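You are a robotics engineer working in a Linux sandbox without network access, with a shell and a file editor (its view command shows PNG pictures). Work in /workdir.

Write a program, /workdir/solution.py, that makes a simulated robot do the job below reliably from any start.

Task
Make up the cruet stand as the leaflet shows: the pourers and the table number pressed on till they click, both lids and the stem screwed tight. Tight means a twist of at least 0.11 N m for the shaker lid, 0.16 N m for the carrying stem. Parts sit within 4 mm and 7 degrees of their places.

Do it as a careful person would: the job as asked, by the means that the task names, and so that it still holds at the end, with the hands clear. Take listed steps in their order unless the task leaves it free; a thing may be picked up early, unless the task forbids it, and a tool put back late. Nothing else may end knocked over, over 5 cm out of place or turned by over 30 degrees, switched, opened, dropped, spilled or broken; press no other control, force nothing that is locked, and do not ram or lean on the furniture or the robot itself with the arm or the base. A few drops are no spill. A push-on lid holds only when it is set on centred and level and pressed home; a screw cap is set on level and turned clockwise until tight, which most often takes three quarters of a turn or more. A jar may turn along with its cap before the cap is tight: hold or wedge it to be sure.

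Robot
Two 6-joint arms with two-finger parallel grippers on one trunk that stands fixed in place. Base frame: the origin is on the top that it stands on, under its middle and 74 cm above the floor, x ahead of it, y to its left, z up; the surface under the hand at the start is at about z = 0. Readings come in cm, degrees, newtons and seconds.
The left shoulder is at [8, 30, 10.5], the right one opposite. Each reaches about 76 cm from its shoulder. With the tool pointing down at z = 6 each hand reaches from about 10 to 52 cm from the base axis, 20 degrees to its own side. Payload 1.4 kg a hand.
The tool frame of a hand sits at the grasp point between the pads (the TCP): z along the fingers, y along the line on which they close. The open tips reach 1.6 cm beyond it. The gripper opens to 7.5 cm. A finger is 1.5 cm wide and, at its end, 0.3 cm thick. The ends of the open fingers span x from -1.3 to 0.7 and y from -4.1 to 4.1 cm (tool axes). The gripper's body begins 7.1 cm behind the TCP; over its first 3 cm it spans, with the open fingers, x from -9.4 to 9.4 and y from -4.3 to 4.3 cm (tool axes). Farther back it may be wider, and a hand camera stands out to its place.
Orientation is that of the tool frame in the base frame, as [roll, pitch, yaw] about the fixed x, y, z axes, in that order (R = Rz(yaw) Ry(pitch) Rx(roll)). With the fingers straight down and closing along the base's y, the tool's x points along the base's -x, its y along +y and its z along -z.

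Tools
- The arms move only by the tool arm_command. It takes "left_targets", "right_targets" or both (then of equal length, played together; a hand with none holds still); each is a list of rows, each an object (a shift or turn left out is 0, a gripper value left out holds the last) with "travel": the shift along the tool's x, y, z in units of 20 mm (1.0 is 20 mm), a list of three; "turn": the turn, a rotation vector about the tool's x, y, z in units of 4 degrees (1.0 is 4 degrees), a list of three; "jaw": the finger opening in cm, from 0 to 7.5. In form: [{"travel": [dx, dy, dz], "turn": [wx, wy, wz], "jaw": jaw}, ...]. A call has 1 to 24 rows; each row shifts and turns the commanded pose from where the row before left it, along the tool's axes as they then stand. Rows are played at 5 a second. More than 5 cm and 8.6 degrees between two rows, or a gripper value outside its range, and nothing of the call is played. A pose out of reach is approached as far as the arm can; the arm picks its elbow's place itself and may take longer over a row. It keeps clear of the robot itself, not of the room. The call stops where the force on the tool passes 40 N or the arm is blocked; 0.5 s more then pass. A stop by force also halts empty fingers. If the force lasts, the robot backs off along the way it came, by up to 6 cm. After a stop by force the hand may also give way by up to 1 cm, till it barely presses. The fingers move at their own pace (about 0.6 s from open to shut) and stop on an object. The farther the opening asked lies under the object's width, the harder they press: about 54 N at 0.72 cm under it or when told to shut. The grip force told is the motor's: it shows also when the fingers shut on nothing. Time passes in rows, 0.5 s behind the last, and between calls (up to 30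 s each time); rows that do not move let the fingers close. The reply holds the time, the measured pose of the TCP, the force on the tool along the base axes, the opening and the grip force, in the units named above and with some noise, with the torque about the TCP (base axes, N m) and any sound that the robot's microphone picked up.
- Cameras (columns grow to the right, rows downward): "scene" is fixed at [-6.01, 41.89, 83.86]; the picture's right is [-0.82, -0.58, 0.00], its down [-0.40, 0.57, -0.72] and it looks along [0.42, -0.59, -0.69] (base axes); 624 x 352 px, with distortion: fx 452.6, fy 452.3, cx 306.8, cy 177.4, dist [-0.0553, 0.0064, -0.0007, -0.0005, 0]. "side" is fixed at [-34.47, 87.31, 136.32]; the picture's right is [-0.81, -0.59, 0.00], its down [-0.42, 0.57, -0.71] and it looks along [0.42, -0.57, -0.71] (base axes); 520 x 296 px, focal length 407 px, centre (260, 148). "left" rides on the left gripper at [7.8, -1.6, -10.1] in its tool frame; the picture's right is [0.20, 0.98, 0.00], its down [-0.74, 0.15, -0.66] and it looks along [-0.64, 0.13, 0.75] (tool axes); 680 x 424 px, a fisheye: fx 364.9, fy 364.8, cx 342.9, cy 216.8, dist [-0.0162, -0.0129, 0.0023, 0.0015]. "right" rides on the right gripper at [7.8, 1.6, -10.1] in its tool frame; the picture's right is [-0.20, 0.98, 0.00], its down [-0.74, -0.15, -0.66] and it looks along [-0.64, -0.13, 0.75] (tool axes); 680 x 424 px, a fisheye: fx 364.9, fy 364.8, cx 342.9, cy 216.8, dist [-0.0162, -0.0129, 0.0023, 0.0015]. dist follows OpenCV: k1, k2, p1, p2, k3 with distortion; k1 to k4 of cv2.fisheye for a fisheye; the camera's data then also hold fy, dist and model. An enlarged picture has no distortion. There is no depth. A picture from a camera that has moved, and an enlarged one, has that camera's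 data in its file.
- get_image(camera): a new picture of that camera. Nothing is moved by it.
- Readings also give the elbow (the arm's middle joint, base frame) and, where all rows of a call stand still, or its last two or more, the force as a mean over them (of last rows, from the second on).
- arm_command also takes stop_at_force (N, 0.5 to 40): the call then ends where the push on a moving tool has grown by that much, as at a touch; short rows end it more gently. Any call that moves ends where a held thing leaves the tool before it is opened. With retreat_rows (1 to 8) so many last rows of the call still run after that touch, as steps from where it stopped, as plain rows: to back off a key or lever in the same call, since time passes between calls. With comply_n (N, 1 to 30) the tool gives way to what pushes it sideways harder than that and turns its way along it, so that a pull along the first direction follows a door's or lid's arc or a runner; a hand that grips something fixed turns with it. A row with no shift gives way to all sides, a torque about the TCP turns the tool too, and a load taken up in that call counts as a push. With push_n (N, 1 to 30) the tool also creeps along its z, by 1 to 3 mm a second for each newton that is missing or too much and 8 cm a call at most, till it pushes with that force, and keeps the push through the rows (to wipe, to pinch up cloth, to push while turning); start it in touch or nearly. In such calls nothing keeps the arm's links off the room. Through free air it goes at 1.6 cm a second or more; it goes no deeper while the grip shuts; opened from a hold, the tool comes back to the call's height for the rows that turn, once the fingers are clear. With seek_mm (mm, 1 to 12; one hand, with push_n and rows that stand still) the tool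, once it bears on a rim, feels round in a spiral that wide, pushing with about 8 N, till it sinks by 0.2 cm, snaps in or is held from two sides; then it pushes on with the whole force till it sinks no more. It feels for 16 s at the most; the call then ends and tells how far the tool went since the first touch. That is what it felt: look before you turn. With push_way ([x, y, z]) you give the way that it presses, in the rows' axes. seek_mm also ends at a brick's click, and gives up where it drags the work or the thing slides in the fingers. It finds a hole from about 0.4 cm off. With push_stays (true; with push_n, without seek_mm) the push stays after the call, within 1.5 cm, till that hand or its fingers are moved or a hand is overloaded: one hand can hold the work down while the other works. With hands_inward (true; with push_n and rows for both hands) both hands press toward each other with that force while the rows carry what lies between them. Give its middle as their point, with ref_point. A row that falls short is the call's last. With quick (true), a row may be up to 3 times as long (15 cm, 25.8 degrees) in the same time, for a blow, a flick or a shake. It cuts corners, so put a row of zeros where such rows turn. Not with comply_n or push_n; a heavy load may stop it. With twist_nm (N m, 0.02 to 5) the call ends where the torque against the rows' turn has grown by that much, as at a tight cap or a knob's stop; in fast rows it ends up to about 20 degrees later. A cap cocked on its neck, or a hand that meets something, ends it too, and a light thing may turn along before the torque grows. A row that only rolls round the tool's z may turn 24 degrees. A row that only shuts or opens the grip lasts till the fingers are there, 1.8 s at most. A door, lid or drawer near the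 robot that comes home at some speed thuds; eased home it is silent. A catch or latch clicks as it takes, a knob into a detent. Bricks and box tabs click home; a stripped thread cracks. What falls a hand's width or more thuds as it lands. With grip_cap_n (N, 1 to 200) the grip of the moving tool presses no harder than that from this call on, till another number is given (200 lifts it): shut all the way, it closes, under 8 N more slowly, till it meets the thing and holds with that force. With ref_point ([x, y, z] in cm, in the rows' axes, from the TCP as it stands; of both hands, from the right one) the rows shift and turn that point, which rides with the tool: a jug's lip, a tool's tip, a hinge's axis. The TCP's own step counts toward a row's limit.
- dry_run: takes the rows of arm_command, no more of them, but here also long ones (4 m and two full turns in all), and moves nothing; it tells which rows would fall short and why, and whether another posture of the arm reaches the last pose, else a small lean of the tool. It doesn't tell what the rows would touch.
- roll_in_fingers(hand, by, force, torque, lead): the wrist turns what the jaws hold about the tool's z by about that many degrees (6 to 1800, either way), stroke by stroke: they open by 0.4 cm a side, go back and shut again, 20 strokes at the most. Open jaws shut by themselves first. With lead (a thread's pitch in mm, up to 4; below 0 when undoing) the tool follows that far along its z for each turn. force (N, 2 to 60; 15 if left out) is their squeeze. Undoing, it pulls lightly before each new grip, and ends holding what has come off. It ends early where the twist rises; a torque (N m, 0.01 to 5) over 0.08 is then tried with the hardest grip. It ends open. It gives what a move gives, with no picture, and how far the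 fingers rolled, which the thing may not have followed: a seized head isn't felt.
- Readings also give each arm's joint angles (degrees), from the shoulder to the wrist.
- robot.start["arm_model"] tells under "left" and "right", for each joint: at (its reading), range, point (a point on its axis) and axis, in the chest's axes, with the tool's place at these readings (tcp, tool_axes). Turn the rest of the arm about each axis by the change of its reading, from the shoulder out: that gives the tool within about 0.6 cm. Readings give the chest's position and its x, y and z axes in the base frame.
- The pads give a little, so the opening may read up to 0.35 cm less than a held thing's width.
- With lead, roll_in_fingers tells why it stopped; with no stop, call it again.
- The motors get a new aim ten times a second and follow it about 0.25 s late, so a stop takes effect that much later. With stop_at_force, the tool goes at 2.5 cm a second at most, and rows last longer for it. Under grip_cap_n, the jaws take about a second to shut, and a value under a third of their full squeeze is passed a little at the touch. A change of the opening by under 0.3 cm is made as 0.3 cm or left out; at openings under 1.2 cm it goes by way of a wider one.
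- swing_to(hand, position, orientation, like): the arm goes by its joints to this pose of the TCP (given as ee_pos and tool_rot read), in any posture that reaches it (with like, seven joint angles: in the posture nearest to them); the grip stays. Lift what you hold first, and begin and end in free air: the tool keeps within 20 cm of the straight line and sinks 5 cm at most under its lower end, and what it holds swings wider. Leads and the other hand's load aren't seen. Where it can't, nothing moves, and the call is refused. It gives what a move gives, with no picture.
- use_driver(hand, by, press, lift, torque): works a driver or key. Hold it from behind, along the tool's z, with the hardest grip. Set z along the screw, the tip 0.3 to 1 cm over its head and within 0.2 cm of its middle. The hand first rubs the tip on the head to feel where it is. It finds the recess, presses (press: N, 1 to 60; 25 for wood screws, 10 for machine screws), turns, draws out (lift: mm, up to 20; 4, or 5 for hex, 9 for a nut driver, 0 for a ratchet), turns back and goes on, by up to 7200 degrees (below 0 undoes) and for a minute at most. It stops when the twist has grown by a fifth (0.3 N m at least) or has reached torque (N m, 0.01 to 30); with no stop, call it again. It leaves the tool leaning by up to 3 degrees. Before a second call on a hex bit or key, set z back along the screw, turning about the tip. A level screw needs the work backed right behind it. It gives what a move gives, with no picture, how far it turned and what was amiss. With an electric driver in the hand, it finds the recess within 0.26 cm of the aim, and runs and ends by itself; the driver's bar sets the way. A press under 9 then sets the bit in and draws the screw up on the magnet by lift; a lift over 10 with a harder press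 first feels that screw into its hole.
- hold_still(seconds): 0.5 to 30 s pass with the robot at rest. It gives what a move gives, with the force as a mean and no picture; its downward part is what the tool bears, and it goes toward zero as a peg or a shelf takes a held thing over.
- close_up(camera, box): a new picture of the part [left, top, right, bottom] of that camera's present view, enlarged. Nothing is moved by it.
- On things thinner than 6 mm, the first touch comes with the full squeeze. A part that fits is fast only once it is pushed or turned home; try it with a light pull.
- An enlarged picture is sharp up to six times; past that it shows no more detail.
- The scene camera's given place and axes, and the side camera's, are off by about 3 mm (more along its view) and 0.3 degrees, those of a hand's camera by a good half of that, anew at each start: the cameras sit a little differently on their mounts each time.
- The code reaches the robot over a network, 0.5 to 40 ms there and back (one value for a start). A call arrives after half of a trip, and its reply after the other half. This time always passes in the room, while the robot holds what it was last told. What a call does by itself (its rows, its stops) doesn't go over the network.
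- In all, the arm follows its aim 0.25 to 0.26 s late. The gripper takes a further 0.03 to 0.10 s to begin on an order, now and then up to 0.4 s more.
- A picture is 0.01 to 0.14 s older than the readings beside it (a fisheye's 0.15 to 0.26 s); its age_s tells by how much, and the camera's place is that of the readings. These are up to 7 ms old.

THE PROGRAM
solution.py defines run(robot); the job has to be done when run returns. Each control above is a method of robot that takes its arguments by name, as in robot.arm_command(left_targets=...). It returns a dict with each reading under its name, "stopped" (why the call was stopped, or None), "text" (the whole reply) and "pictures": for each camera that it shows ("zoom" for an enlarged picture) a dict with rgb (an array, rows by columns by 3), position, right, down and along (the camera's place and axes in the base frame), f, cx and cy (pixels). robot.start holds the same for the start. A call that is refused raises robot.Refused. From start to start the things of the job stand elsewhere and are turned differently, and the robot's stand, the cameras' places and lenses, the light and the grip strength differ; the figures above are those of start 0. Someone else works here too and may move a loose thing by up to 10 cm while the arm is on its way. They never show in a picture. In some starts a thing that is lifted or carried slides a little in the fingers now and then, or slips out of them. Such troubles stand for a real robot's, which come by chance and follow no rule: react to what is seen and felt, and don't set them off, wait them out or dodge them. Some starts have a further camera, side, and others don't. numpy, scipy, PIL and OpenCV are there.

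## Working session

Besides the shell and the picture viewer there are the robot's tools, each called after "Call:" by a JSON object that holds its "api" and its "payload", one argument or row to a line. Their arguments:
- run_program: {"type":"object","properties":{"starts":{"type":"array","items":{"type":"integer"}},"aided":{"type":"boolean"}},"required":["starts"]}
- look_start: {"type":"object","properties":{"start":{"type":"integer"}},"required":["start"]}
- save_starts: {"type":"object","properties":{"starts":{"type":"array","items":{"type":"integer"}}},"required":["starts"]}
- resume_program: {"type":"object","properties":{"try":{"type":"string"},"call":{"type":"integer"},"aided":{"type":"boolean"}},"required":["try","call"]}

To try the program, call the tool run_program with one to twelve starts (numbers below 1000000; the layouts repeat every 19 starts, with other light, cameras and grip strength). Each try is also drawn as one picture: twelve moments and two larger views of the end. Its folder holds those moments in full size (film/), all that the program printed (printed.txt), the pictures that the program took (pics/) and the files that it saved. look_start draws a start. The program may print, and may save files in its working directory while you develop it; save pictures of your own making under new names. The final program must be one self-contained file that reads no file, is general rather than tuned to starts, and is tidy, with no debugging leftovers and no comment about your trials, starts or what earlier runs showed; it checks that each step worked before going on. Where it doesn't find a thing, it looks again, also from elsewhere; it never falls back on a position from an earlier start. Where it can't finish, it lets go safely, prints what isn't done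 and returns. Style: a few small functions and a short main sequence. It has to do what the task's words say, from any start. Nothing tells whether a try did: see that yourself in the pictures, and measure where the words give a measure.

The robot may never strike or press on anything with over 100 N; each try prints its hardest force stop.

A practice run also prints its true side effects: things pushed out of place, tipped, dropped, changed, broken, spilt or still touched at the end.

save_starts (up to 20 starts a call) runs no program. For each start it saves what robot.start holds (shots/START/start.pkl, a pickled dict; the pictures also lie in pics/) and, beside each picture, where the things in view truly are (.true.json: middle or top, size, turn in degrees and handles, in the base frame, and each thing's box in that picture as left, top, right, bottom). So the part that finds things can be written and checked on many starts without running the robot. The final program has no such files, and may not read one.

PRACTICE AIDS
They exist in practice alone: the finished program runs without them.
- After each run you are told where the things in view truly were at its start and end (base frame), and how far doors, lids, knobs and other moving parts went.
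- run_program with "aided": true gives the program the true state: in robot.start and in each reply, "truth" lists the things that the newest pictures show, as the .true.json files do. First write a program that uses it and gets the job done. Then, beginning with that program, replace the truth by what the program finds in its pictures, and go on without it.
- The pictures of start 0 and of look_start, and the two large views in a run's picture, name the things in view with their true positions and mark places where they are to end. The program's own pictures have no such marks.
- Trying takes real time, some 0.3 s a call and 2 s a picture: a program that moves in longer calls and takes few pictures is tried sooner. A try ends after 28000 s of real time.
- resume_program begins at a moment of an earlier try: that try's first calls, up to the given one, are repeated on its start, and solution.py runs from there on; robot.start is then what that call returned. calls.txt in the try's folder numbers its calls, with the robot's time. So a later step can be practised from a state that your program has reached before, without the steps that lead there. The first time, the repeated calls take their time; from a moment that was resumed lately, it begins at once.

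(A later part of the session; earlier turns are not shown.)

```bash
cd /workdir; cat src/m5_plan.py src/m6_find.py
```

```text
# ---------------------------------------------------------------- planning

def gaps(arm, q, jaw, things, other=None, graded=False):
    """The room left, at each row of joint angles, to the table, each thing, another arm and the arm itself.
    Graded, it is counted in units of the error to be expected, which grows away from the fingertips."""
    balls = arm.balls(q, jaw)
    points, radii = balls[..., :3].reshape(-1, 3), balls[..., 3].ravel()
    tip = forward(arm.base, q[0])[-1] @ shift(z=1.6)
    scale = np.minimum(.2 + .06 * length(balls[0, :, :3] - tip[:3, 3]), 1.4) if graded else 1
    found = [np.where(radii < 4.4, points[:, 2], 99)]
    found += [thing.distance(points) for thing in things if thing is not arm.held]
    if other:
        theirs, apart = other.balls(other.q, other.jaw)[::2], np.full(len(points), 99.0)
        near = cdist(points, theirs[::5, :3]).min(1) < 20
        apart[near] = (cdist(points[near], theirs[:, :3]) - theirs[:, 3]).min(1) - 1
        found.append(apart)
    found = ((np.array(found) - radii).reshape(len(found), len(q), -1) / scale).min(2).T
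    lens, links = balls[:, 2 * len(FINGER_BALLS), None], balls[:, -sum(map(len, LINK_BALLS.values())):-len(LINK_BALLS[3])]
    return np.c_[found, (length(links[..., :3] - lens[..., :3]) - links[..., 3] - lens[..., 3]).min(1)]


def effort(arm, poses, jaw, things, other=None):
    """The cost of each run of tool poses (the last axis of runs but two): infinite if it collides or is out of reach."""
    q = inverse(arm.base, poses)
    spare = joint_room(q).min(-1)
    cost, able = np.full(spare.shape, np.inf), (spare > 4) & (np.abs(np.diff(q, axis=-2)).max((-1, -2), initial=0) < 60)
    if able.any():
        free = gaps(arm, q[able].reshape(-1, 6), jaw, things, other, True).reshape(able.sum(), q.shape[-2], -1).min(1)
        tight = 3 * np.exp(-free.clip(-1)) + 25 * (.4 - free).clip(0)
        cost[able] = np.where(free.min(1) > -.4, tight.sum(1) + 2 * np.exp(-spare[able] / 8), np.inf)
    return cost


def route(room, arm, goal):
    """Corners of a free joint path to a pose, found in a random road map. What is held upright stays so."""
    rng = np.random.default_rng(0)
    nodes = ends = np.array([arm.q, inverse(arm.base, goal)])
    clearance = partial(gaps, arm, jaw=arm.jaw, things=room.things, other=room.other(arm))
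    at_ends, tools = clearance(ends), forward(arm.base, ends)[-1]
    upright = arm.held and (tilt(tools @ arm.held.local) < 15).all()

    def allowed(q):
        T = forward(arm.base, q)[-1]
        gone = cdist(T[:, :3, 3], tools[:, :3, 3]) + cdist(q, ends) / 8
        need = np.minimum(at_ends - .25 + .12 * gone[..., None], margin).min(1)
        fine = (clearance(q) > need).all(1) & (joint_room(q) > min(3, joint_room(ends).min() - .1))
        return fine & (tilt(T @ arm.held.local) < slant) if upright else fine

    if at_ends[1, -2] < 1:
        return None
    for scatter, margin, slant in (.6, 2.5, 16), (1, 2.5, 16), (1.5, 2, 20), (1, 1.4, 28), (2.2, 1.4, 28):
        blend = ends[0] + np.clip(rng.uniform(-.5, 1.5, (150, 1)), 0, 1) * (ends[1] - ends[0])
        T = forward(arm.base, blend)[-1]
        T[:, :3, :3] = spin(Z, rng.normal(0, 15 * scatter, 150))[:, :3, :3] @ T[:, :3, :3]
        T[:, :3, 3] += scatter * rng.normal([-2, 0, 8], [4, 4, 4], (150, 3))
        fresh = np.r_[inverse(arm.base, T), blend + scatter * rng.normal([0, -8, 0, -5, 0, 0], 10, (150, 6))]
        nodes = np.r_[nodes, rng.permutation(fresh[allowed(fresh)])[:50]]
        if path := shortest(nodes, lambda a, b: allowed(np.linspace(a, b, int(length(b - a) / 2.5) + 3)).all()):
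            return nodes[path]


def shortest(nodes, passable):
    """The way from the first node to the second. Its legs are tested only as they come into question."""
    weighed = nodes * [1, 1, 1, .7, .5, .4]
    cost, tested = cdist(weighed, weighed) + 6, set()
    for _ in range(2 * len(nodes) + 150):
        before, path = dijkstra(cost, indices=1, return_predecessors=True)[1], [0]
        if before[0] < 0:
            return None
        while path[-1] != 1:
            path.append(before[path[-1]])
        for a, b in sorted(set(zip(path, path[1:])) - tested, key=min):
            if not passable(nodes[a], nodes[b]):
                cost[a, b] = cost[b, a] = np.inf
                break
            tested.add((a, b))
        else:
            return path[1:]


def travel(room, arm, goal, short=0, may_ask=True):
    """Go to a pose, or stop so many cm short of it. The other arm is drawn back if it is in the way."""
    if length(change(arm.T, goal)) < .3:
        return
    corners = route(room, arm, goal)
    if corners is None and may_ask:
        travel(room, room.other(arm), room.other(arm).home, may_ask=False)
        corners = route(room, arm, goal)
    if corners is None:
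        raise Trouble(f'no free way for the {arm.name} arm')
    if short:
        legs = np.linspace([arm.q, *corners[:-1]], corners, 30, axis=1)
        far = np.argwhere(length(forward(arm.base, legs)[-1][..., :3, 3] - goal[:3, 3]) > short)
        corners = [*corners[:far[-1, 0]], legs[tuple(far[-1])]] if len(far) else []
    if len(corners):
        arm.follow(corners, pace=2 if arm.held else 3.5)


def grasps(part, leans, T=np.eye(4)):
    """Tool poses in a part's frame, by lean and yaw. If it lies at pose T, one yaw closes the fingers level."""
    height, depth, _, yaws = part.shape.grip
    yaws = yaws + heading(T[2]) * (len(yaws) > 2)
    return shift(z=height) @ leaning(yaws, np.reshape(leans, (-1, 1))) @ shift(-.15, 0, -depth)


def opening(part):
    return part.shape.grip.width + 1.7


def way_in(tool):
    """The direction in which a hand comes to a grasp."""
    return unit(tool[..., :3, 2] - .5 * Z)


def coming(tool, steps=(0, 1.5, 3, 5)):
    """The tool's poses on its way to a grasp."""
    return frame(np.eye(3), -way_in(tool)[..., None, :] * np.reshape(steps, (-1, 1))) @ tool[..., None, :, :]


def rising(tool, steps=(0, 2, 4.5)):
    return shift(z=np.array(steps)) @ tool[..., None, :, :]


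def viewpoint(room, arm, target, busy):
    """A pose from which an arm's camera sees a point well, across the other arm's line of sight and out of the way
    of the poses at which that arm is busy."""
    yaw, lean, far = np.array(list(itertools.product(range(-150, 151, 15), (5, 20, 35), (26, 34, 42)))).T
    tools = leaning(yaw, lean)
    eyes = tools @ arm.mount
    tools[:, :3, 3] = target - far[:, None] * (eyes[:, :3, :3] @ unit(np.array([0, -.22, 1]))) - eyes[:, :3, 3]
    tools = np.r_[[arm.T], tools]
    cost = effort(arm, tools[:, None], 7.5, room.things, room.other(arm))
    tools, cost = tools[cost < np.inf], cost[cost < np.inf]
    if not len(tools):
        return arm.T
    q, eyes, other = inverse(arm.base, tools), tools @ arm.mount, room.other(arm)
    sight = unit(target - eyes[:, :3, 3])
    lines = (target - sight[:, None] * np.linspace(3.5, 22, 14)[:, None]).reshape(-1, 3)
    clear = np.min([thing.distance(lines) for thing in room.things], 0).reshape(len(q), -1).min(1)
    aside = length(np.einsum('ijk,ij->ik', eyes[:, :3, :3], sight) - unit(np.array([0, -.22, 1])))
    cost += length(target - eyes[:, :3, 3]) / 25 + 60 * aside ** 4 + 3 * np.exp(-clear) + .6 * (length(q - arm.q) > 1)
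    cost += 4 * np.exp(-gaps(arm, q, 7.5, room.things).min(1) / 2.5)
    mine, theirs = arm.balls(q, 7.5)[:, ::3], other.balls(inverse(other.base, np.array([*busy, other.T])), other.jaw)
    some, hand = theirs[:, ::3].reshape(-1, 4), theirs[0]
    apart = (cdist(mine[..., :3].reshape(-1, 3), some[:, :3]) - some[:, 3]).min(1).reshape(len(q), -1)
    clear = (cdist(lines, hand[:, :3]) - hand[:, 3]).min(1).reshape(len(q), -1).min(1)
    along = sight @ unit(target - (busy[0] @ other.mount)[:3, 3])
    cost += 20 * np.exp(-(apart - mine[..., 3]).min(1) / 3) + 2 * np.exp(-clear.clip(0)) + 3 * along ** 2
    return tools[cost.argmin()]


Seat = namedtuple('Seat', 'on local depth press twist', defaults=(0, 0, 0))
Holds = namedtuple('Holds', 'cost tools q sweeps')
Plan = namedtuple('Plan', 'cost arm lean pick place sweep seat')
LEANS = np.arange(-150, 151, 5)


def seat_pose(seat, height=0.0):
    return shift(z=height) @ seat.on.T @ seat.local


def score(candidate):
    return candidate[0]


def working(arm, tools, seat, jaw, things):
    """For tool poses by lean and yaw, the cost of pressing or screwing from each, and the stroke to screw with."""
    cost = effort(arm, tools[..., None, :, :], jaw, things)
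    q = inverse(arm.base, tools[cost < np.inf])
    if len(q):
        offset = seat.press * arm.pressing(q, seat_pose(seat)[:3, 3])
        able = (joint_room(q + offset) > 2) & (gaps(arm, q + offset, jaw, [])[:, -1] > 1.5)
        cost[cost < np.inf] += np.where(able, (length(offset) / 14) ** 2, np.inf)
    counts = np.arange(11 if seat.twist else 1)[:, None, None]
    runs = np.cumsum([np.roll(cost, n, 1) for n in counts.flat], 0) / (counts + 1) + bool(seat.twist) * 20 / (counts + .01)
    return runs.min(0), 15 * runs.argmin(0)


def holds(room, things, part, seat, wanted=True):
    """By arm, lean and yaw, the ways of taking or leaving a part at a seat among these things."""
    T, ghost, jaw, found = seat_pose(seat), copy(part), opening(part), []
    ghost.parent, ghost.local = None, T
    tools, others = T @ grasps(part, LEANS, T), [thing for thing in things if thing.name != part.name]
    for arm, leans in zip(room.arms, np.broadcast_to(wanted, (2, len(LEANS)))):
        fair = leans[:, None] & (np.abs(tools[..., 2, 1]) < .55) & (tools[..., 2, 2] < .4)
        cost, (work, sweeps) = np.full(fair.shape, np.inf), (0, 0 * fair)
        cost[fair] = effort(arm, coming(tools[fair]), jaw, others + [ghost]) + effort(arm, rising(tools[fair]), jaw, others)
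        if seat.press:
            work, sweeps = working(arm, tools, seat, jaw, others)
        found.append([cost + work, tools, inverse(arm.base, tools), sweeps])
    return Holds(*map(np.array, zip(*found)))


def carry(room, first, second, seat):
    """The best plan that joins the holds at two seats."""
    a, k, i, j = np.nonzero((first.cost[..., None] + second.cost[..., None, :]) < np.inf)
    swing = (first.q[a, k, i] - second.q[a, k, j]) / [150, 150, 150, 150, 90, 110]
    cost = first.cost[a, k, i] + second.cost[a, k, j] + np.sum(swing ** 2 + swing ** 4, 1) + np.abs(np.abs(LEANS[k]) - 20) / 60
    if not len(cost):
        return Plan(np.inf, *[None] * 6)
    a, k, i, j = [index[cost.argmin()] for index in (a, k, i, j)]
    return Plan(cost.min(), room.arms[a], LEANS[k], first.tools[a, k, i], second.tools[a, k, j], second.sweeps[a, k, j], seat)


def rests(room, part):
    """Seats on the bare table between the arms. What comes in a socket is too slim to stand there."""
    places = np.array(list(itertools.product(range(20, 45, 4), range(-30, 31, 4), [.2])))
    places = places[np.min([thing.distance(places) for thing in room.things if thing is not part], 0) > 3.9]
    for place, lean in itertools.product(places[::len(places) // 14 + 1], list(part.shape.tilts)[bool(part.shape.socket):]):
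        for yaw in range(0, 360 if lean % 180 else 180 if part.shape.turns else 1, 30):
            yield Seat(room.table, shift(*place[:2]) @ spin(Z, yaw) @ resting(part.shape, lean)[0])


def plan_move(room, part, seat, later=()):
    """How to take a part to its seat, or first to a rest where it can be gripped anew.
    If the part's turn has not come yet, later are the things as they will stand by then."""
    here = Seat(room.table, part.T)
    now, then, end = [holds(room, things or room.things, part, place) for things, place in (((), here), (later, here), (later, seat))]
    best = carry(room, then, end, seat)
    if best.cost > (12 if tilt(part.T) > 45 else 45):
        choices = [(seat._replace(press=0, twist=0), then, later or room.things)]
        for rest, start, things in choices + [(rest, now, [*room.things, *later]) for rest in rests(room, part)]:
            there = holds(room, things, part, rest, np.minimum(start.cost, end.cost).min(2) < np.inf)
            plan = carry(room, start, there, rest)
            best = min(best, plan._replace(cost=plan.cost + carry(room, there, end, seat).cost), key=score)
    if best.cost == np.inf:
        raise Trouble(f'no way to take the {part.name}')
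    return best
# ---------------------------------------------------------------- finding things

AREA = np.array([[12, -72], [70, 48]])
View = namedtuple('View', 'picture back hands balls')


def keep(room, camera, picture):
    """A picture with where it was taken from and where the robot was in it."""
    room.look(camera, picture=picture)
    bodies, placed, others, balls = room.stage(camera, picture)
    fingers = [pair for body, pair in zip(bodies, placed) if body not in room.things]
    return View(picture, inv(room.view(camera, picture)), fingers + others, balls)


def overview(room, centre, asides=(0, -28, 28)):
    """Enlarged views from the fixed camera, along the table."""
    pictures = [room.snap(room.scene, centre + aside * Y, 24) for aside in asides]
    return [keep(room, room.scene, picture) for picture in pictures if picture]


def tour(room, centre, asides):
    """Views from both hands, turned outwards from a point by these angles. A hand that holds something stays put."""
    views = []
    for arm in room.arms:
        for aside in asides[:1] if arm.held else asides:
            if not arm.held:
                travel(room, arm, arm.lookout(heading(centre - arm.base) + aside * arm.side))
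            views.append(keep(room, arm.camera, room.snap(arm.camera)))
    return views


def resting(shape, lean):
    """A thing at rest with that tilt, on the floor and centred over the origin, and its radius there."""
    corners = apply(spin(Y, lean), shape.mesh.quads[:, 0])
    size = np.ptp(corners, axis=0) * [.5, .5, 0]
    return shift(*-corners.min(0) - size) @ spin(Y, lean), length(size)


def floor(room, places):
    """The places, raised on to whatever level floor is there."""
    places = np.c_[places[:, :2], np.zeros(len(places))]
    for height in .4, .9:
        for thing in room.things:
            if not thing.shape.grip:
                places[thing.distance(places * [1, 1, 0] + (height - .1) * Z) < 0, 2] = height
    return places


def match(scenes, mesh, poses, gap, exact=False):
    """How well a mesh shows, where nothing known explains or hides it, at each of some poses that are much alike."""
    total, weight, count = np.zeros(len(poses)), .5, 80 if exact else 24
    for (picture, back, *_), (depth, colour) in scenes:
        placed = back @ poses
        T = placed[len(poses) // 2]
        if not np.any((placed[:, 2, 3] > 5) & picture.inside(picture.project(placed[:, :3, 3]), -40)):
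            continue
        points, _, normals, colours, weights = picture.outline(mesh, T, exact and picture.render([(mesh, T)]))
        if weights.sum() < 4:
            continue
        some = np.searchsorted(np.cumsum(weights), (np.arange(count) + .5) / count * weights.sum())
        Q = points[some] @ np.swapaxes(placed[:, :3, :3], 1, 2) + placed[:, None, :3, 3]
        uv, normals, colours = picture.project(Q), normals[some], colours[some]
        pixels = max(gap * picture.focal[0] / length(T[:3, 3]), 1.5)
        inner, outer = picture.pixel(uv - pixels * normals), picture.pixel(uv + pixels * normals)
        shown = picture.inside(uv, 3) & (np.minimum(depth[inner], depth[outer]) > length(Q) - 1.5)
        fresh = (colour[inner] != colours) & ((colour[inner] == colour[outer]) | BACKDROPS[colour[inner]] & BACKDROPS[colour[outer]])
        votes = picture.contrast(uv, normals, colours, pixels)
        votes -= .5 * np.abs(picture.contrast(uv, normals[:, ::-1] * [1, -1], colours, pixels))
        share = min(weights.sum() / 40, 1) ** .5 * shown.mean(1)
        total += share * np.mean(shown * fresh * votes, 1)
        weight += share
    return total / weight


def scan(room, scenes, shape, lean, centre, half, least_turn):
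    """The best score and pose, on a square grid, of a thing that rests with that tilt."""
    best = [(-1, shift(*centre))]
    rest, radius = resting(shape, lean)
    step, turns = .45 + radius / 20, 360 if 45 < lean < 135 else shape.turns
    side = np.arange(-half, half + step / 2, step)
    places = floor(room, centre + np.array(list(itertools.product(side, side)))) * [1, 1, bool(shape.grip)]
    free = cdist(places, [arm.base for arm in room.arms]).min(1) < 62 + radius / 2
    for thing in room.things:
        free &= thing.distance(places + (.6 + rest[2, 3]) * Z) > .3
    for yaw in np.arange(0, turns or 1, max(np.degrees(1.5 * step / radius), least_turn)) - turns / 2 if free.any() else ():
        poses = frame(np.eye(3), places[free]) @ spin(Z, yaw) @ rest
        scores = match(scenes, shape.mesh, poses, .7 * step)
        best.append((scores.max(), poses[scores.argmax()]))
    return max(best, key=score)


def middle(shape, T):
    corners = shape.mesh.quads[:, 0]
    return apply(T, (corners.min(0) + corners.max(0)) / 2)


def polish(scenes, shape, T):
    """The best score and pose close to a pose."""
    rng, radius = np.random.default_rng(0), resting(shape, 0)[1]
    step, loose = .45 + radius / 20, lying(T)
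    turn = np.degrees(step / max(radius, 3)) * (loose or shape.turns > 0)
    mesh = merge(shape.mesh, shape.socket.mesh) if shape.socket and not loose else shape.mesh
    for scale in .7, .4, .2:
        steps = rng.normal(size=(121, 6)) * [6 * loose, 6 * loose, turn, step, step, .3 * loose] * scale
        steps[60] = 0
        centre = shift(*middle(shape, T))
        poses = nudge(centre, steps) @ inv(centre) @ T
        scores = match(scenes, mesh, poses, .2 + .5 * step * scale, True)
        T = poses[scores.argmax()]
    return scores.max(), T


def spot(room, views, shape, area):
    """How well, and at which pose, a thing shows best in the views."""
    scenes = [(view, view.picture.render([(thing.shape.mesh, view.back @ thing.T) for thing in room.things] + view.hands,
                                         view.balls)) for view in views]
    half, guesses = 5 if shape.grip else 8, []
    tiles = list(itertools.product(*map(np.arange, area[0] + half, area[1] + half / 2, [2 * half] * 2)))
    for lean, weight in shape.tilts.items():
        rough = sorted([scan(room, scenes, shape, lean, centre, half, 60 if shape.grip else 0) for centre in tiles], key=score)
        finer = sorted([scan(room, scenes, shape, lean, middle(shape, T)[:2], 1.5, 0) for _, T in rough[-6:]], key=score)
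        guesses += [(weight * quality, T) for quality, T in (polish(scenes, shape, T) for _, T in finer[-4:])]
    DBG.best = sorted(guesses, key=score)[::-1]  # dbg
    return max(guesses, key=score)


def locate(room, thing, views, area=AREA, enough=.22):
    """Put a thing where it shows best, if it shows well enough anywhere."""
    DBG.save(room, thing, views, area)  # dbg
    quality, T = spot(room, views, thing.shape, area)
    DBG.located(thing, quality, T)  # dbg
    if quality > enough:
        thing.put(room.table, T, *((7, .5) if lying(T) else ((.7, .7, 2 * bool(thing.shape.turns)), (.5, .5, .1))))
        room.things.append(thing)
    return quality > enough


def around(centre, reach):
    return np.clip(centre[:2] + [[-reach], [reach]], *AREA)


def survey(room):
    """Find all things; gives them by name."""
    things = {name: Body(room.table, np.eye(4), np.zeros(6), shape, name) for name, shape in KINDS.items()}
    stand, centre = things['stand'], np.r_[AREA.mean(0), 0]
    views = overview(room, centre)
    for arm in room.arms:
        travel(room, arm, arm.lookout(arm.q[0]))
    for asides in (90,), (10,), (50,):
        if locate(room, stand, views):
            break
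        views = tour(room, centre, asides)[:0] + overview(room, centre)
    else:
        raise Trouble('the stand was not found')
    views = []
    for asides in (0, 42), (-8, 22, 60):
        views += tour(room, stand.T[:3, 3], asides) + overview(room, stand.T[:3, 3])
        for thing in things.values():
            if thing not in room.things:
                locate(room, thing, views, around(stand.T[:3, 3] + 25 * X, 12) if thing.shape is LEAFLET else AREA)
        if lacking := [name for name, thing in things.items() if thing.shape.grip and thing not in room.things]:
            continue
        for thing in things.values():
            if thing.shape.socket and not lying(thing.T):
                room.things.append(Body(thing, np.eye(4), np.zeros(6), thing.shape.socket, 'socket'))
        return things
    raise Trouble('not found: ' + ', '.join(lacking))


def find_again(room, thing):
    """Look for a thing anew: from where the hands are, then from elsewhere and farther afield."""
    last = middle(thing.shape, thing.T)
    free_sockets(room, thing)
    riders = [other for other in room.things if thing in other.chain()]
    room.things[:] = [other for other in room.things if other not in riders]
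    try:
        views = [keep(room, arm.camera, room.snap(arm.camera)) for arm in room.arms]
        for asides, reach, enough in ((), 10, .42), ((0, 25), 15, .32), ((-15, 45), 99, .22):
            views += tour(room, last, asides) + overview(room, last, [0] if reach < 99 else [-28, 28])
            if locate(room, thing, views, around(last, reach), enough):
                break
    finally:
        room.things[:0] = [other for other in riders if other not in room.things]
        for other in riders:
            other.misses = 0


def free_sockets(room, part):
    for thing in room.things:
        if thing.parent is part and thing.name == 'socket':
            thing.attach(room.table)
```

```bash
cd /workdir; cat src/m7_hands.py src/m8_task.py; ls runs | tail; ls runs/015_start52 | head -30
```

```text
# ---------------------------------------------------------------- picking and placing

def nearest(part, T, local, like):
    """Of the tool poses that hold a part at pose T, however it is turned about its axis, the one most like another."""
    tools = T @ spin(Z, [0, 180] if part.shape.turns else np.arange(360)) @ local
    return tools[np.sum(tools[:, :3, :3] * like[:3, :3], (1, 2)).argmax()]


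def grasp_on(part, plan, like):
    return nearest(part, part.T, grasps(part, plan.lean)[0, 0], like)


def seated(part, seat, slack=1):
    off = inv(seat_pose(seat)) @ part.T
    return length(off[:3, 3]) < .4 * slack and tilt(off) < 6 * slack


def watch(room, arm, at):
    """Look at a point with the working hand, the other hand and the fixed camera. Gives each body's best share."""
    looks = [room.look(arm.camera), room.look(room.other(arm).camera, at), room.look(room.scene, at)]
    return {body: max(look.get(body, 0) for look in looks) for look in looks for body in look}


def confirm(room, arm, thing, at=None):
    """Make sure that a thing is still about where it was, or as it was in the fingers."""
    for doubt, enough in (.2, .4), (1, .25):
        if thing is arm.held:
            thing.loosen(8 * doubt, .8 * doubt)
        else:
            thing.loosen((doubt, doubt, 4 * doubt * bool(thing.shape.turns or lying(thing.T))), (doubt, doubt, .1 * doubt))
        share = watch(room, arm, middle(thing.shape, thing.T) if at is None else at).get(thing, 0)
        DBG.log('  confirm', thing.name, '%.2f' % share, DBG.err(thing))  # dbg
        if share > enough:
            return
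    if thing is not arm.held:
        raise Missing(thing)


def close_on(room, plan, part, like):
    """Bring the open hand round a part, looking on the way, and shut it."""
    arm = plan.arm
    travel(room, arm, coming(grasp_on(part, plan, like), [5])[0])
    room.look(arm.camera)
    for _ in range(3):
        tool = grasp_on(part, plan, like)
        arm.settle(coming(tool, [3])[0], way_in(tool))
        if room.look(arm.camera).get(part, 1) < .2:
            confirm(room, arm, part)
        miss = change(arm.T, coming(grasp_on(part, plan, like), [3])[0])
        DBG.log('  hover', part.name, DBG.err(part), 'miss', miss, 'sd', np.sqrt(np.diag(part.doubt(arm))))  # dbg
        if length(miss[3:]) < .25:
            break
    shut(arm, part, grasp_on(part, plan, like))


def shut(arm, part, tool):
    arm.line(tool)
    arm.grip(0)
    DBG.log('  gripped', part.name, arm.jaw, arm.reply[arm.name + '_grasp_force'], DBG.err(part))  # dbg
    if abs(arm.jaw - part.shape.grip.width + .15) > .45:
        let_go(arm, part)
        raise Missing(part)


def lift(room, arm, part):
    free_sockets(room, part)
    part.attach(arm)
    arm.held = part
    part.loosen(2, .15)
    part.constrain(arm, lambda T: np.r_[apply(T, part.shape.grip.height * Z)[1], T[1, 2]], (.04, .015))
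    arm.drift(3)
    arm.line(shift(z=3.5) @ arm.T)
    room.look(arm.camera)


def inspect(room, part):
    """Go near a part that has toppled and see just how it lies."""
    cost, tools, *_ = holds(room, room.things, part, Seat(room.table, part.T))
    k = np.unravel_index(cost.argmin(), cost.shape)
    if cost[k] < np.inf:
        room.arms[k[0]].grip(7.5)
        travel(room, room.arms[k[0]], coming(tools[k], [5])[0], short=4)
    find_again(room, part)
    confirm(room, room.arms[k[0]], part)


def fetch(room, plan, part):
    """Take hold of a part, and lift it unless it already is where it is to be fastened."""
    arm, planned = plan.arm, part.T
    there = plan.seat.press and seated(part, plan.seat, 2.5)
    like = plan.place if there else plan.pick
    DBG.log('PLAN', part.name, '%.1f' % plan.cost, plan.arm.name, plan.lean, plan.sweep, plan.seat.on.name, *plan.seat.local[:3, 2:].T)  # dbg
    arm.grip(opening(part))
    travel(room, arm, coming(like, [5])[0], short=6)
    confirm(room, arm, part)
    if length(part.T[:3, 3] - planned[:3, 3]) > 1.5:
        raise Trouble(f'the {part.name} has moved')
    close_on(room, plan, part, like)
    if not there:
        lift(room, arm, part)


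def align(room, plan, part):
    """Hold a part just over its seat, watched by the other hand."""
    arm, helper, seat = plan.arm, room.other(plan.arm), plan.seat

    def aim(height):
        return nearest(part, seat_pose(seat, seat.depth + height), inv(part.local), plan.place)

    travel(room, arm, aim(2.5), short=5)
    if seat.on is room.table:
        return travel(room, arm, aim(1))
    mouth = seat_pose(seat, seat.depth)
    busy = [aim(1), *turned(aim(0), mouth, np.linspace(0, plan.sweep, 4))]
    travel(room, helper, viewpoint(room, helper, mouth[:3, 3] + Z, busy), may_ask=False)
    room.look(helper.camera)
    confirm(room, arm, seat.on, mouth[:3, 3])
    travel(room, arm, aim(2.5))
    confirm(room, arm, part, mouth[:3, 3] + 2 * Z)
    for _ in range(4):
        arm.settle(aim(.7), -Z)
        watch(room, arm, seat_pose(seat, seat.depth + 1)[:3, 3])
        off = inv(seat_pose(seat, seat.depth)) @ part.T
        DBG.log('  align', part.name, DBG.err(part), '|', DBG.err(seat.on), 'off', off[:3, 3], 'tilt %.1f' % tilt(off), 'sd', np.sqrt(np.diag(part.doubt(seat.on))))  # dbg
        if length(off[:2, 3]) < .08 and tilt(off) < 1.5 and length(change(arm.T, aim(.7))[:3]) < 2.5:
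            break


def turned(tool, axis, angle):
    """A tool's pose after a clockwise turn about the plumb line through a pose."""
    return shift(*axis[:3, 3]) @ spin(Z, -angle) @ shift(*-axis[:3, 3]) @ tool


def set_down(arm, part, seat):
    """Lower a part into its seat till it bears."""
    def height():
        return part.T[2, 3] - seat_pose(seat)[2, 3]

    arm.heard = ''
    arm.line(shift(z=-height()) @ arm.T, pace=.3, press=0)
    arm.line(arm.T, pivot=part.T, press=4)
    DBG.log('  down', part.name, '%.2f' % height(), DBG.err(part), arm.reply[arm.name + '_force'])  # dbg
    if seat.depth and height() > seat.depth - .4:
        arm.line(arm.T, press=0)
        arm.line(shift(z=2) @ arm.T)
        raise Trouble(f'the {part.name} did not go into its place')
    arm.held = None
    part.attach(seat.on)
    part.loosen((1.5, 1.5, 0), .15)


def let_go(arm, part):
    arm.line(arm.T, press=0)
    arm.grip(opening(part))
    arm.line(coming(arm.T, [5])[0], pace=1)


# ---------------------------------------------------------------- fastening

def click(plan, part):
    """Press a part on, harder and harder, till it is heard to click."""
    arm = plan.arm
    for force in range(8, plan.seat.press + 1, 4):
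        if 'snap' not in arm.heard:
            arm.line(arm.T, pivot=part.T, press=force)
            DBG.show('pushed %d' % force, arm, part, plan.seat.on)  # dbg
    if 'snap' not in arm.heard:
        raise Trouble(f'the {part.name} did not click')


def screw(room, plan, part):
    """Turn a part clockwise, stroke by stroke, till it twice stops the hand with the seat's twist."""
    arm, seat, stops = plan.arm, plan.seat, 0
    for _ in range(2500 // plan.sweep):
        start = arm.T
        arm.line(start, pivot=part.T, press=seat.press)
        stopped = arm.line(turned(arm.T, part.T, 30 if stops else plan.sweep), turn=2 if stops else 6.6, pivot=part.T,
                           press=seat.press, twist_nm=seat.twist)
        DBG.show('turned %s' % stopped, arm, part, seat.on)  # dbg
        stops = stops + 1 if stopped and stopped != 'out of reach' else 0
        if stops == 2:
            return
        arm.line(arm.T, press=0)
        arm.grip(part.shape.grip.width + 1.2)
        arm.line(turned(arm.T, part.T, heading((start @ inv(arm.T))[:3, 0]) * -1), turn=7.5, pivot=part.T)
        part.loosen(0, (0, 0, .05))
        room.look(arm.camera)
        shut(arm, part, grasp_on(part, plan, plan.place))
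    raise Trouble(f'the {part.name} did not get tight')
# ---------------------------------------------------------------- the job

def steps(things):
    """The parts and their seats, in the leaflet's order."""
    stand, stem = things['stand'], things['stem']

    def in_ring(colour):
        return Seat(stand, shift(*RINGS[colour][:2], .9), 1.6)

    yield stem, Seat(stand, shift(*STUD, 1.45), 1.15, press=12, twist=.3)
    yield things['oil cruet'], in_ring('yellow')
    yield things['vinegar cruet'], in_ring('red')
    for pourer, below in ('first pourer', 'oil cruet'), ('second pourer', 'vinegar cruet'):
        yield things[pourer], Seat(things[below], shift(z=9.15), 1.45, press=24)
    yield things['salt shaker'], in_ring('white')
    yield things['pepper shaker'], in_ring('black')
    for lid, below in ('first lid', 'salt shaker'), ('second lid', 'pepper shaker'):
        yield things[lid], Seat(things[below], shift(z=4.95), 1.1, press=20, twist=.2)
    yield things['toothpick holder'], in_ring('green')
    yield things['table number'], Seat(stem, shift(z=13.1) @ spin(Z, -heading((inv(stand.T) @ stem.T)[:3, 0])), 1.2, press=24)


def attempt(room, plan, part):
    """Bring a part that is in the fingers to its seat, fasten it, let go and look at it."""
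    arm, seat = plan.arm, plan.seat
    if arm.held:
        align(room, plan, part)
        set_down(arm, part, seat)
    try:
        if seat.twist:
            screw(room, plan, part)
        elif seat.press:
            click(plan, part)
    finally:
        if arm.jaw < part.shape.grip.width + .5:
            let_go(arm, part)
    part.loosen((1, 1, 0), .15)
    watch(room, arm, middle(part.shape, part.T))
    DBG.show('done', arm, part, seat.on)  # dbg


def mount(room, part, seat, later=()):
    """Get a part fast on its seat, trying again after whatever goes wrong.
    If its turn only comes later, it is at most moved to a handier place."""
    plan, reason = None, 'it does not stay in its place'
    for _ in range(8):
        try:
            for thing in room.things:
                if thing.misses > 1 and (thing.shape.grip or thing.shape is STAND) and thing.parent not in room.arms:
                    find_again(room, thing)
                    break
            if not (plan and plan.arm.held):
                if tilt(part.T) > 45:
                    inspect(room, part)
                plan = plan_move(room, part, seat, later)
                if later and plan.seat.on is not room.table:
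                    return
                fetch(room, plan, part)
            attempt(room, plan, part)
            if plan.seat.press:
                return
            confirm(room, plan.arm, part)
            if later or plan.seat is seat and seated(part, seat):
                return
        except Trouble as trouble:
            reason = trouble
            DBG.log('TROUBLE', trouble)  # dbg
    if plan and plan.arm.held:
        attempt(room, plan._replace(place=plan.pick, seat=Seat(room.table, plan.pick @ part.local)), part)
    if not later:
        raise Trouble(f'{part.name}: {reason}')


def lay_out(room, things):
    """While the stand is bare, move the parts that lie where they could hardly be taken later."""
    future = {name: copy(thing) for name, thing in things.items()}
    for part, seat in steps(future):
        if tilt(part.T) > 45:
            mount(room, things[part.name], seat, list(future.values()))
        part.parent, part.local = seat.on, seat.local


def run(robot):
    robot = DBG.wrap(robot)  # dbg
    room = Room(robot)
    things = survey(room)
    lay_out(room, things)
    for part, seat in steps(things):
        mount(room, part, seat)
    for arm in room.arms:
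        travel(room, arm, arm.home)
014_start29
014_start31
014_start33
014_start34
014_start36
014_start37
015_start38
015_start40
015_start41
015_start52
calls.txt
film
film.png
log.txt
p001.pkl
p002.pkl
p003.pkl
p004.pkl
p005.pkl
p006.pkl
p007.pkl
p008.pkl
p009.pkl
p010.pkl
p011.pkl
p012.pkl
p013.pkl
p014.pkl
p015.pkl
p016.pkl
p017.pkl
p018.pkl
p019.pkl
p020.pkl
p021.pkl
p022.pkl
p023.pkl
p024.pkl
p025.pkl
p026.pkl
```

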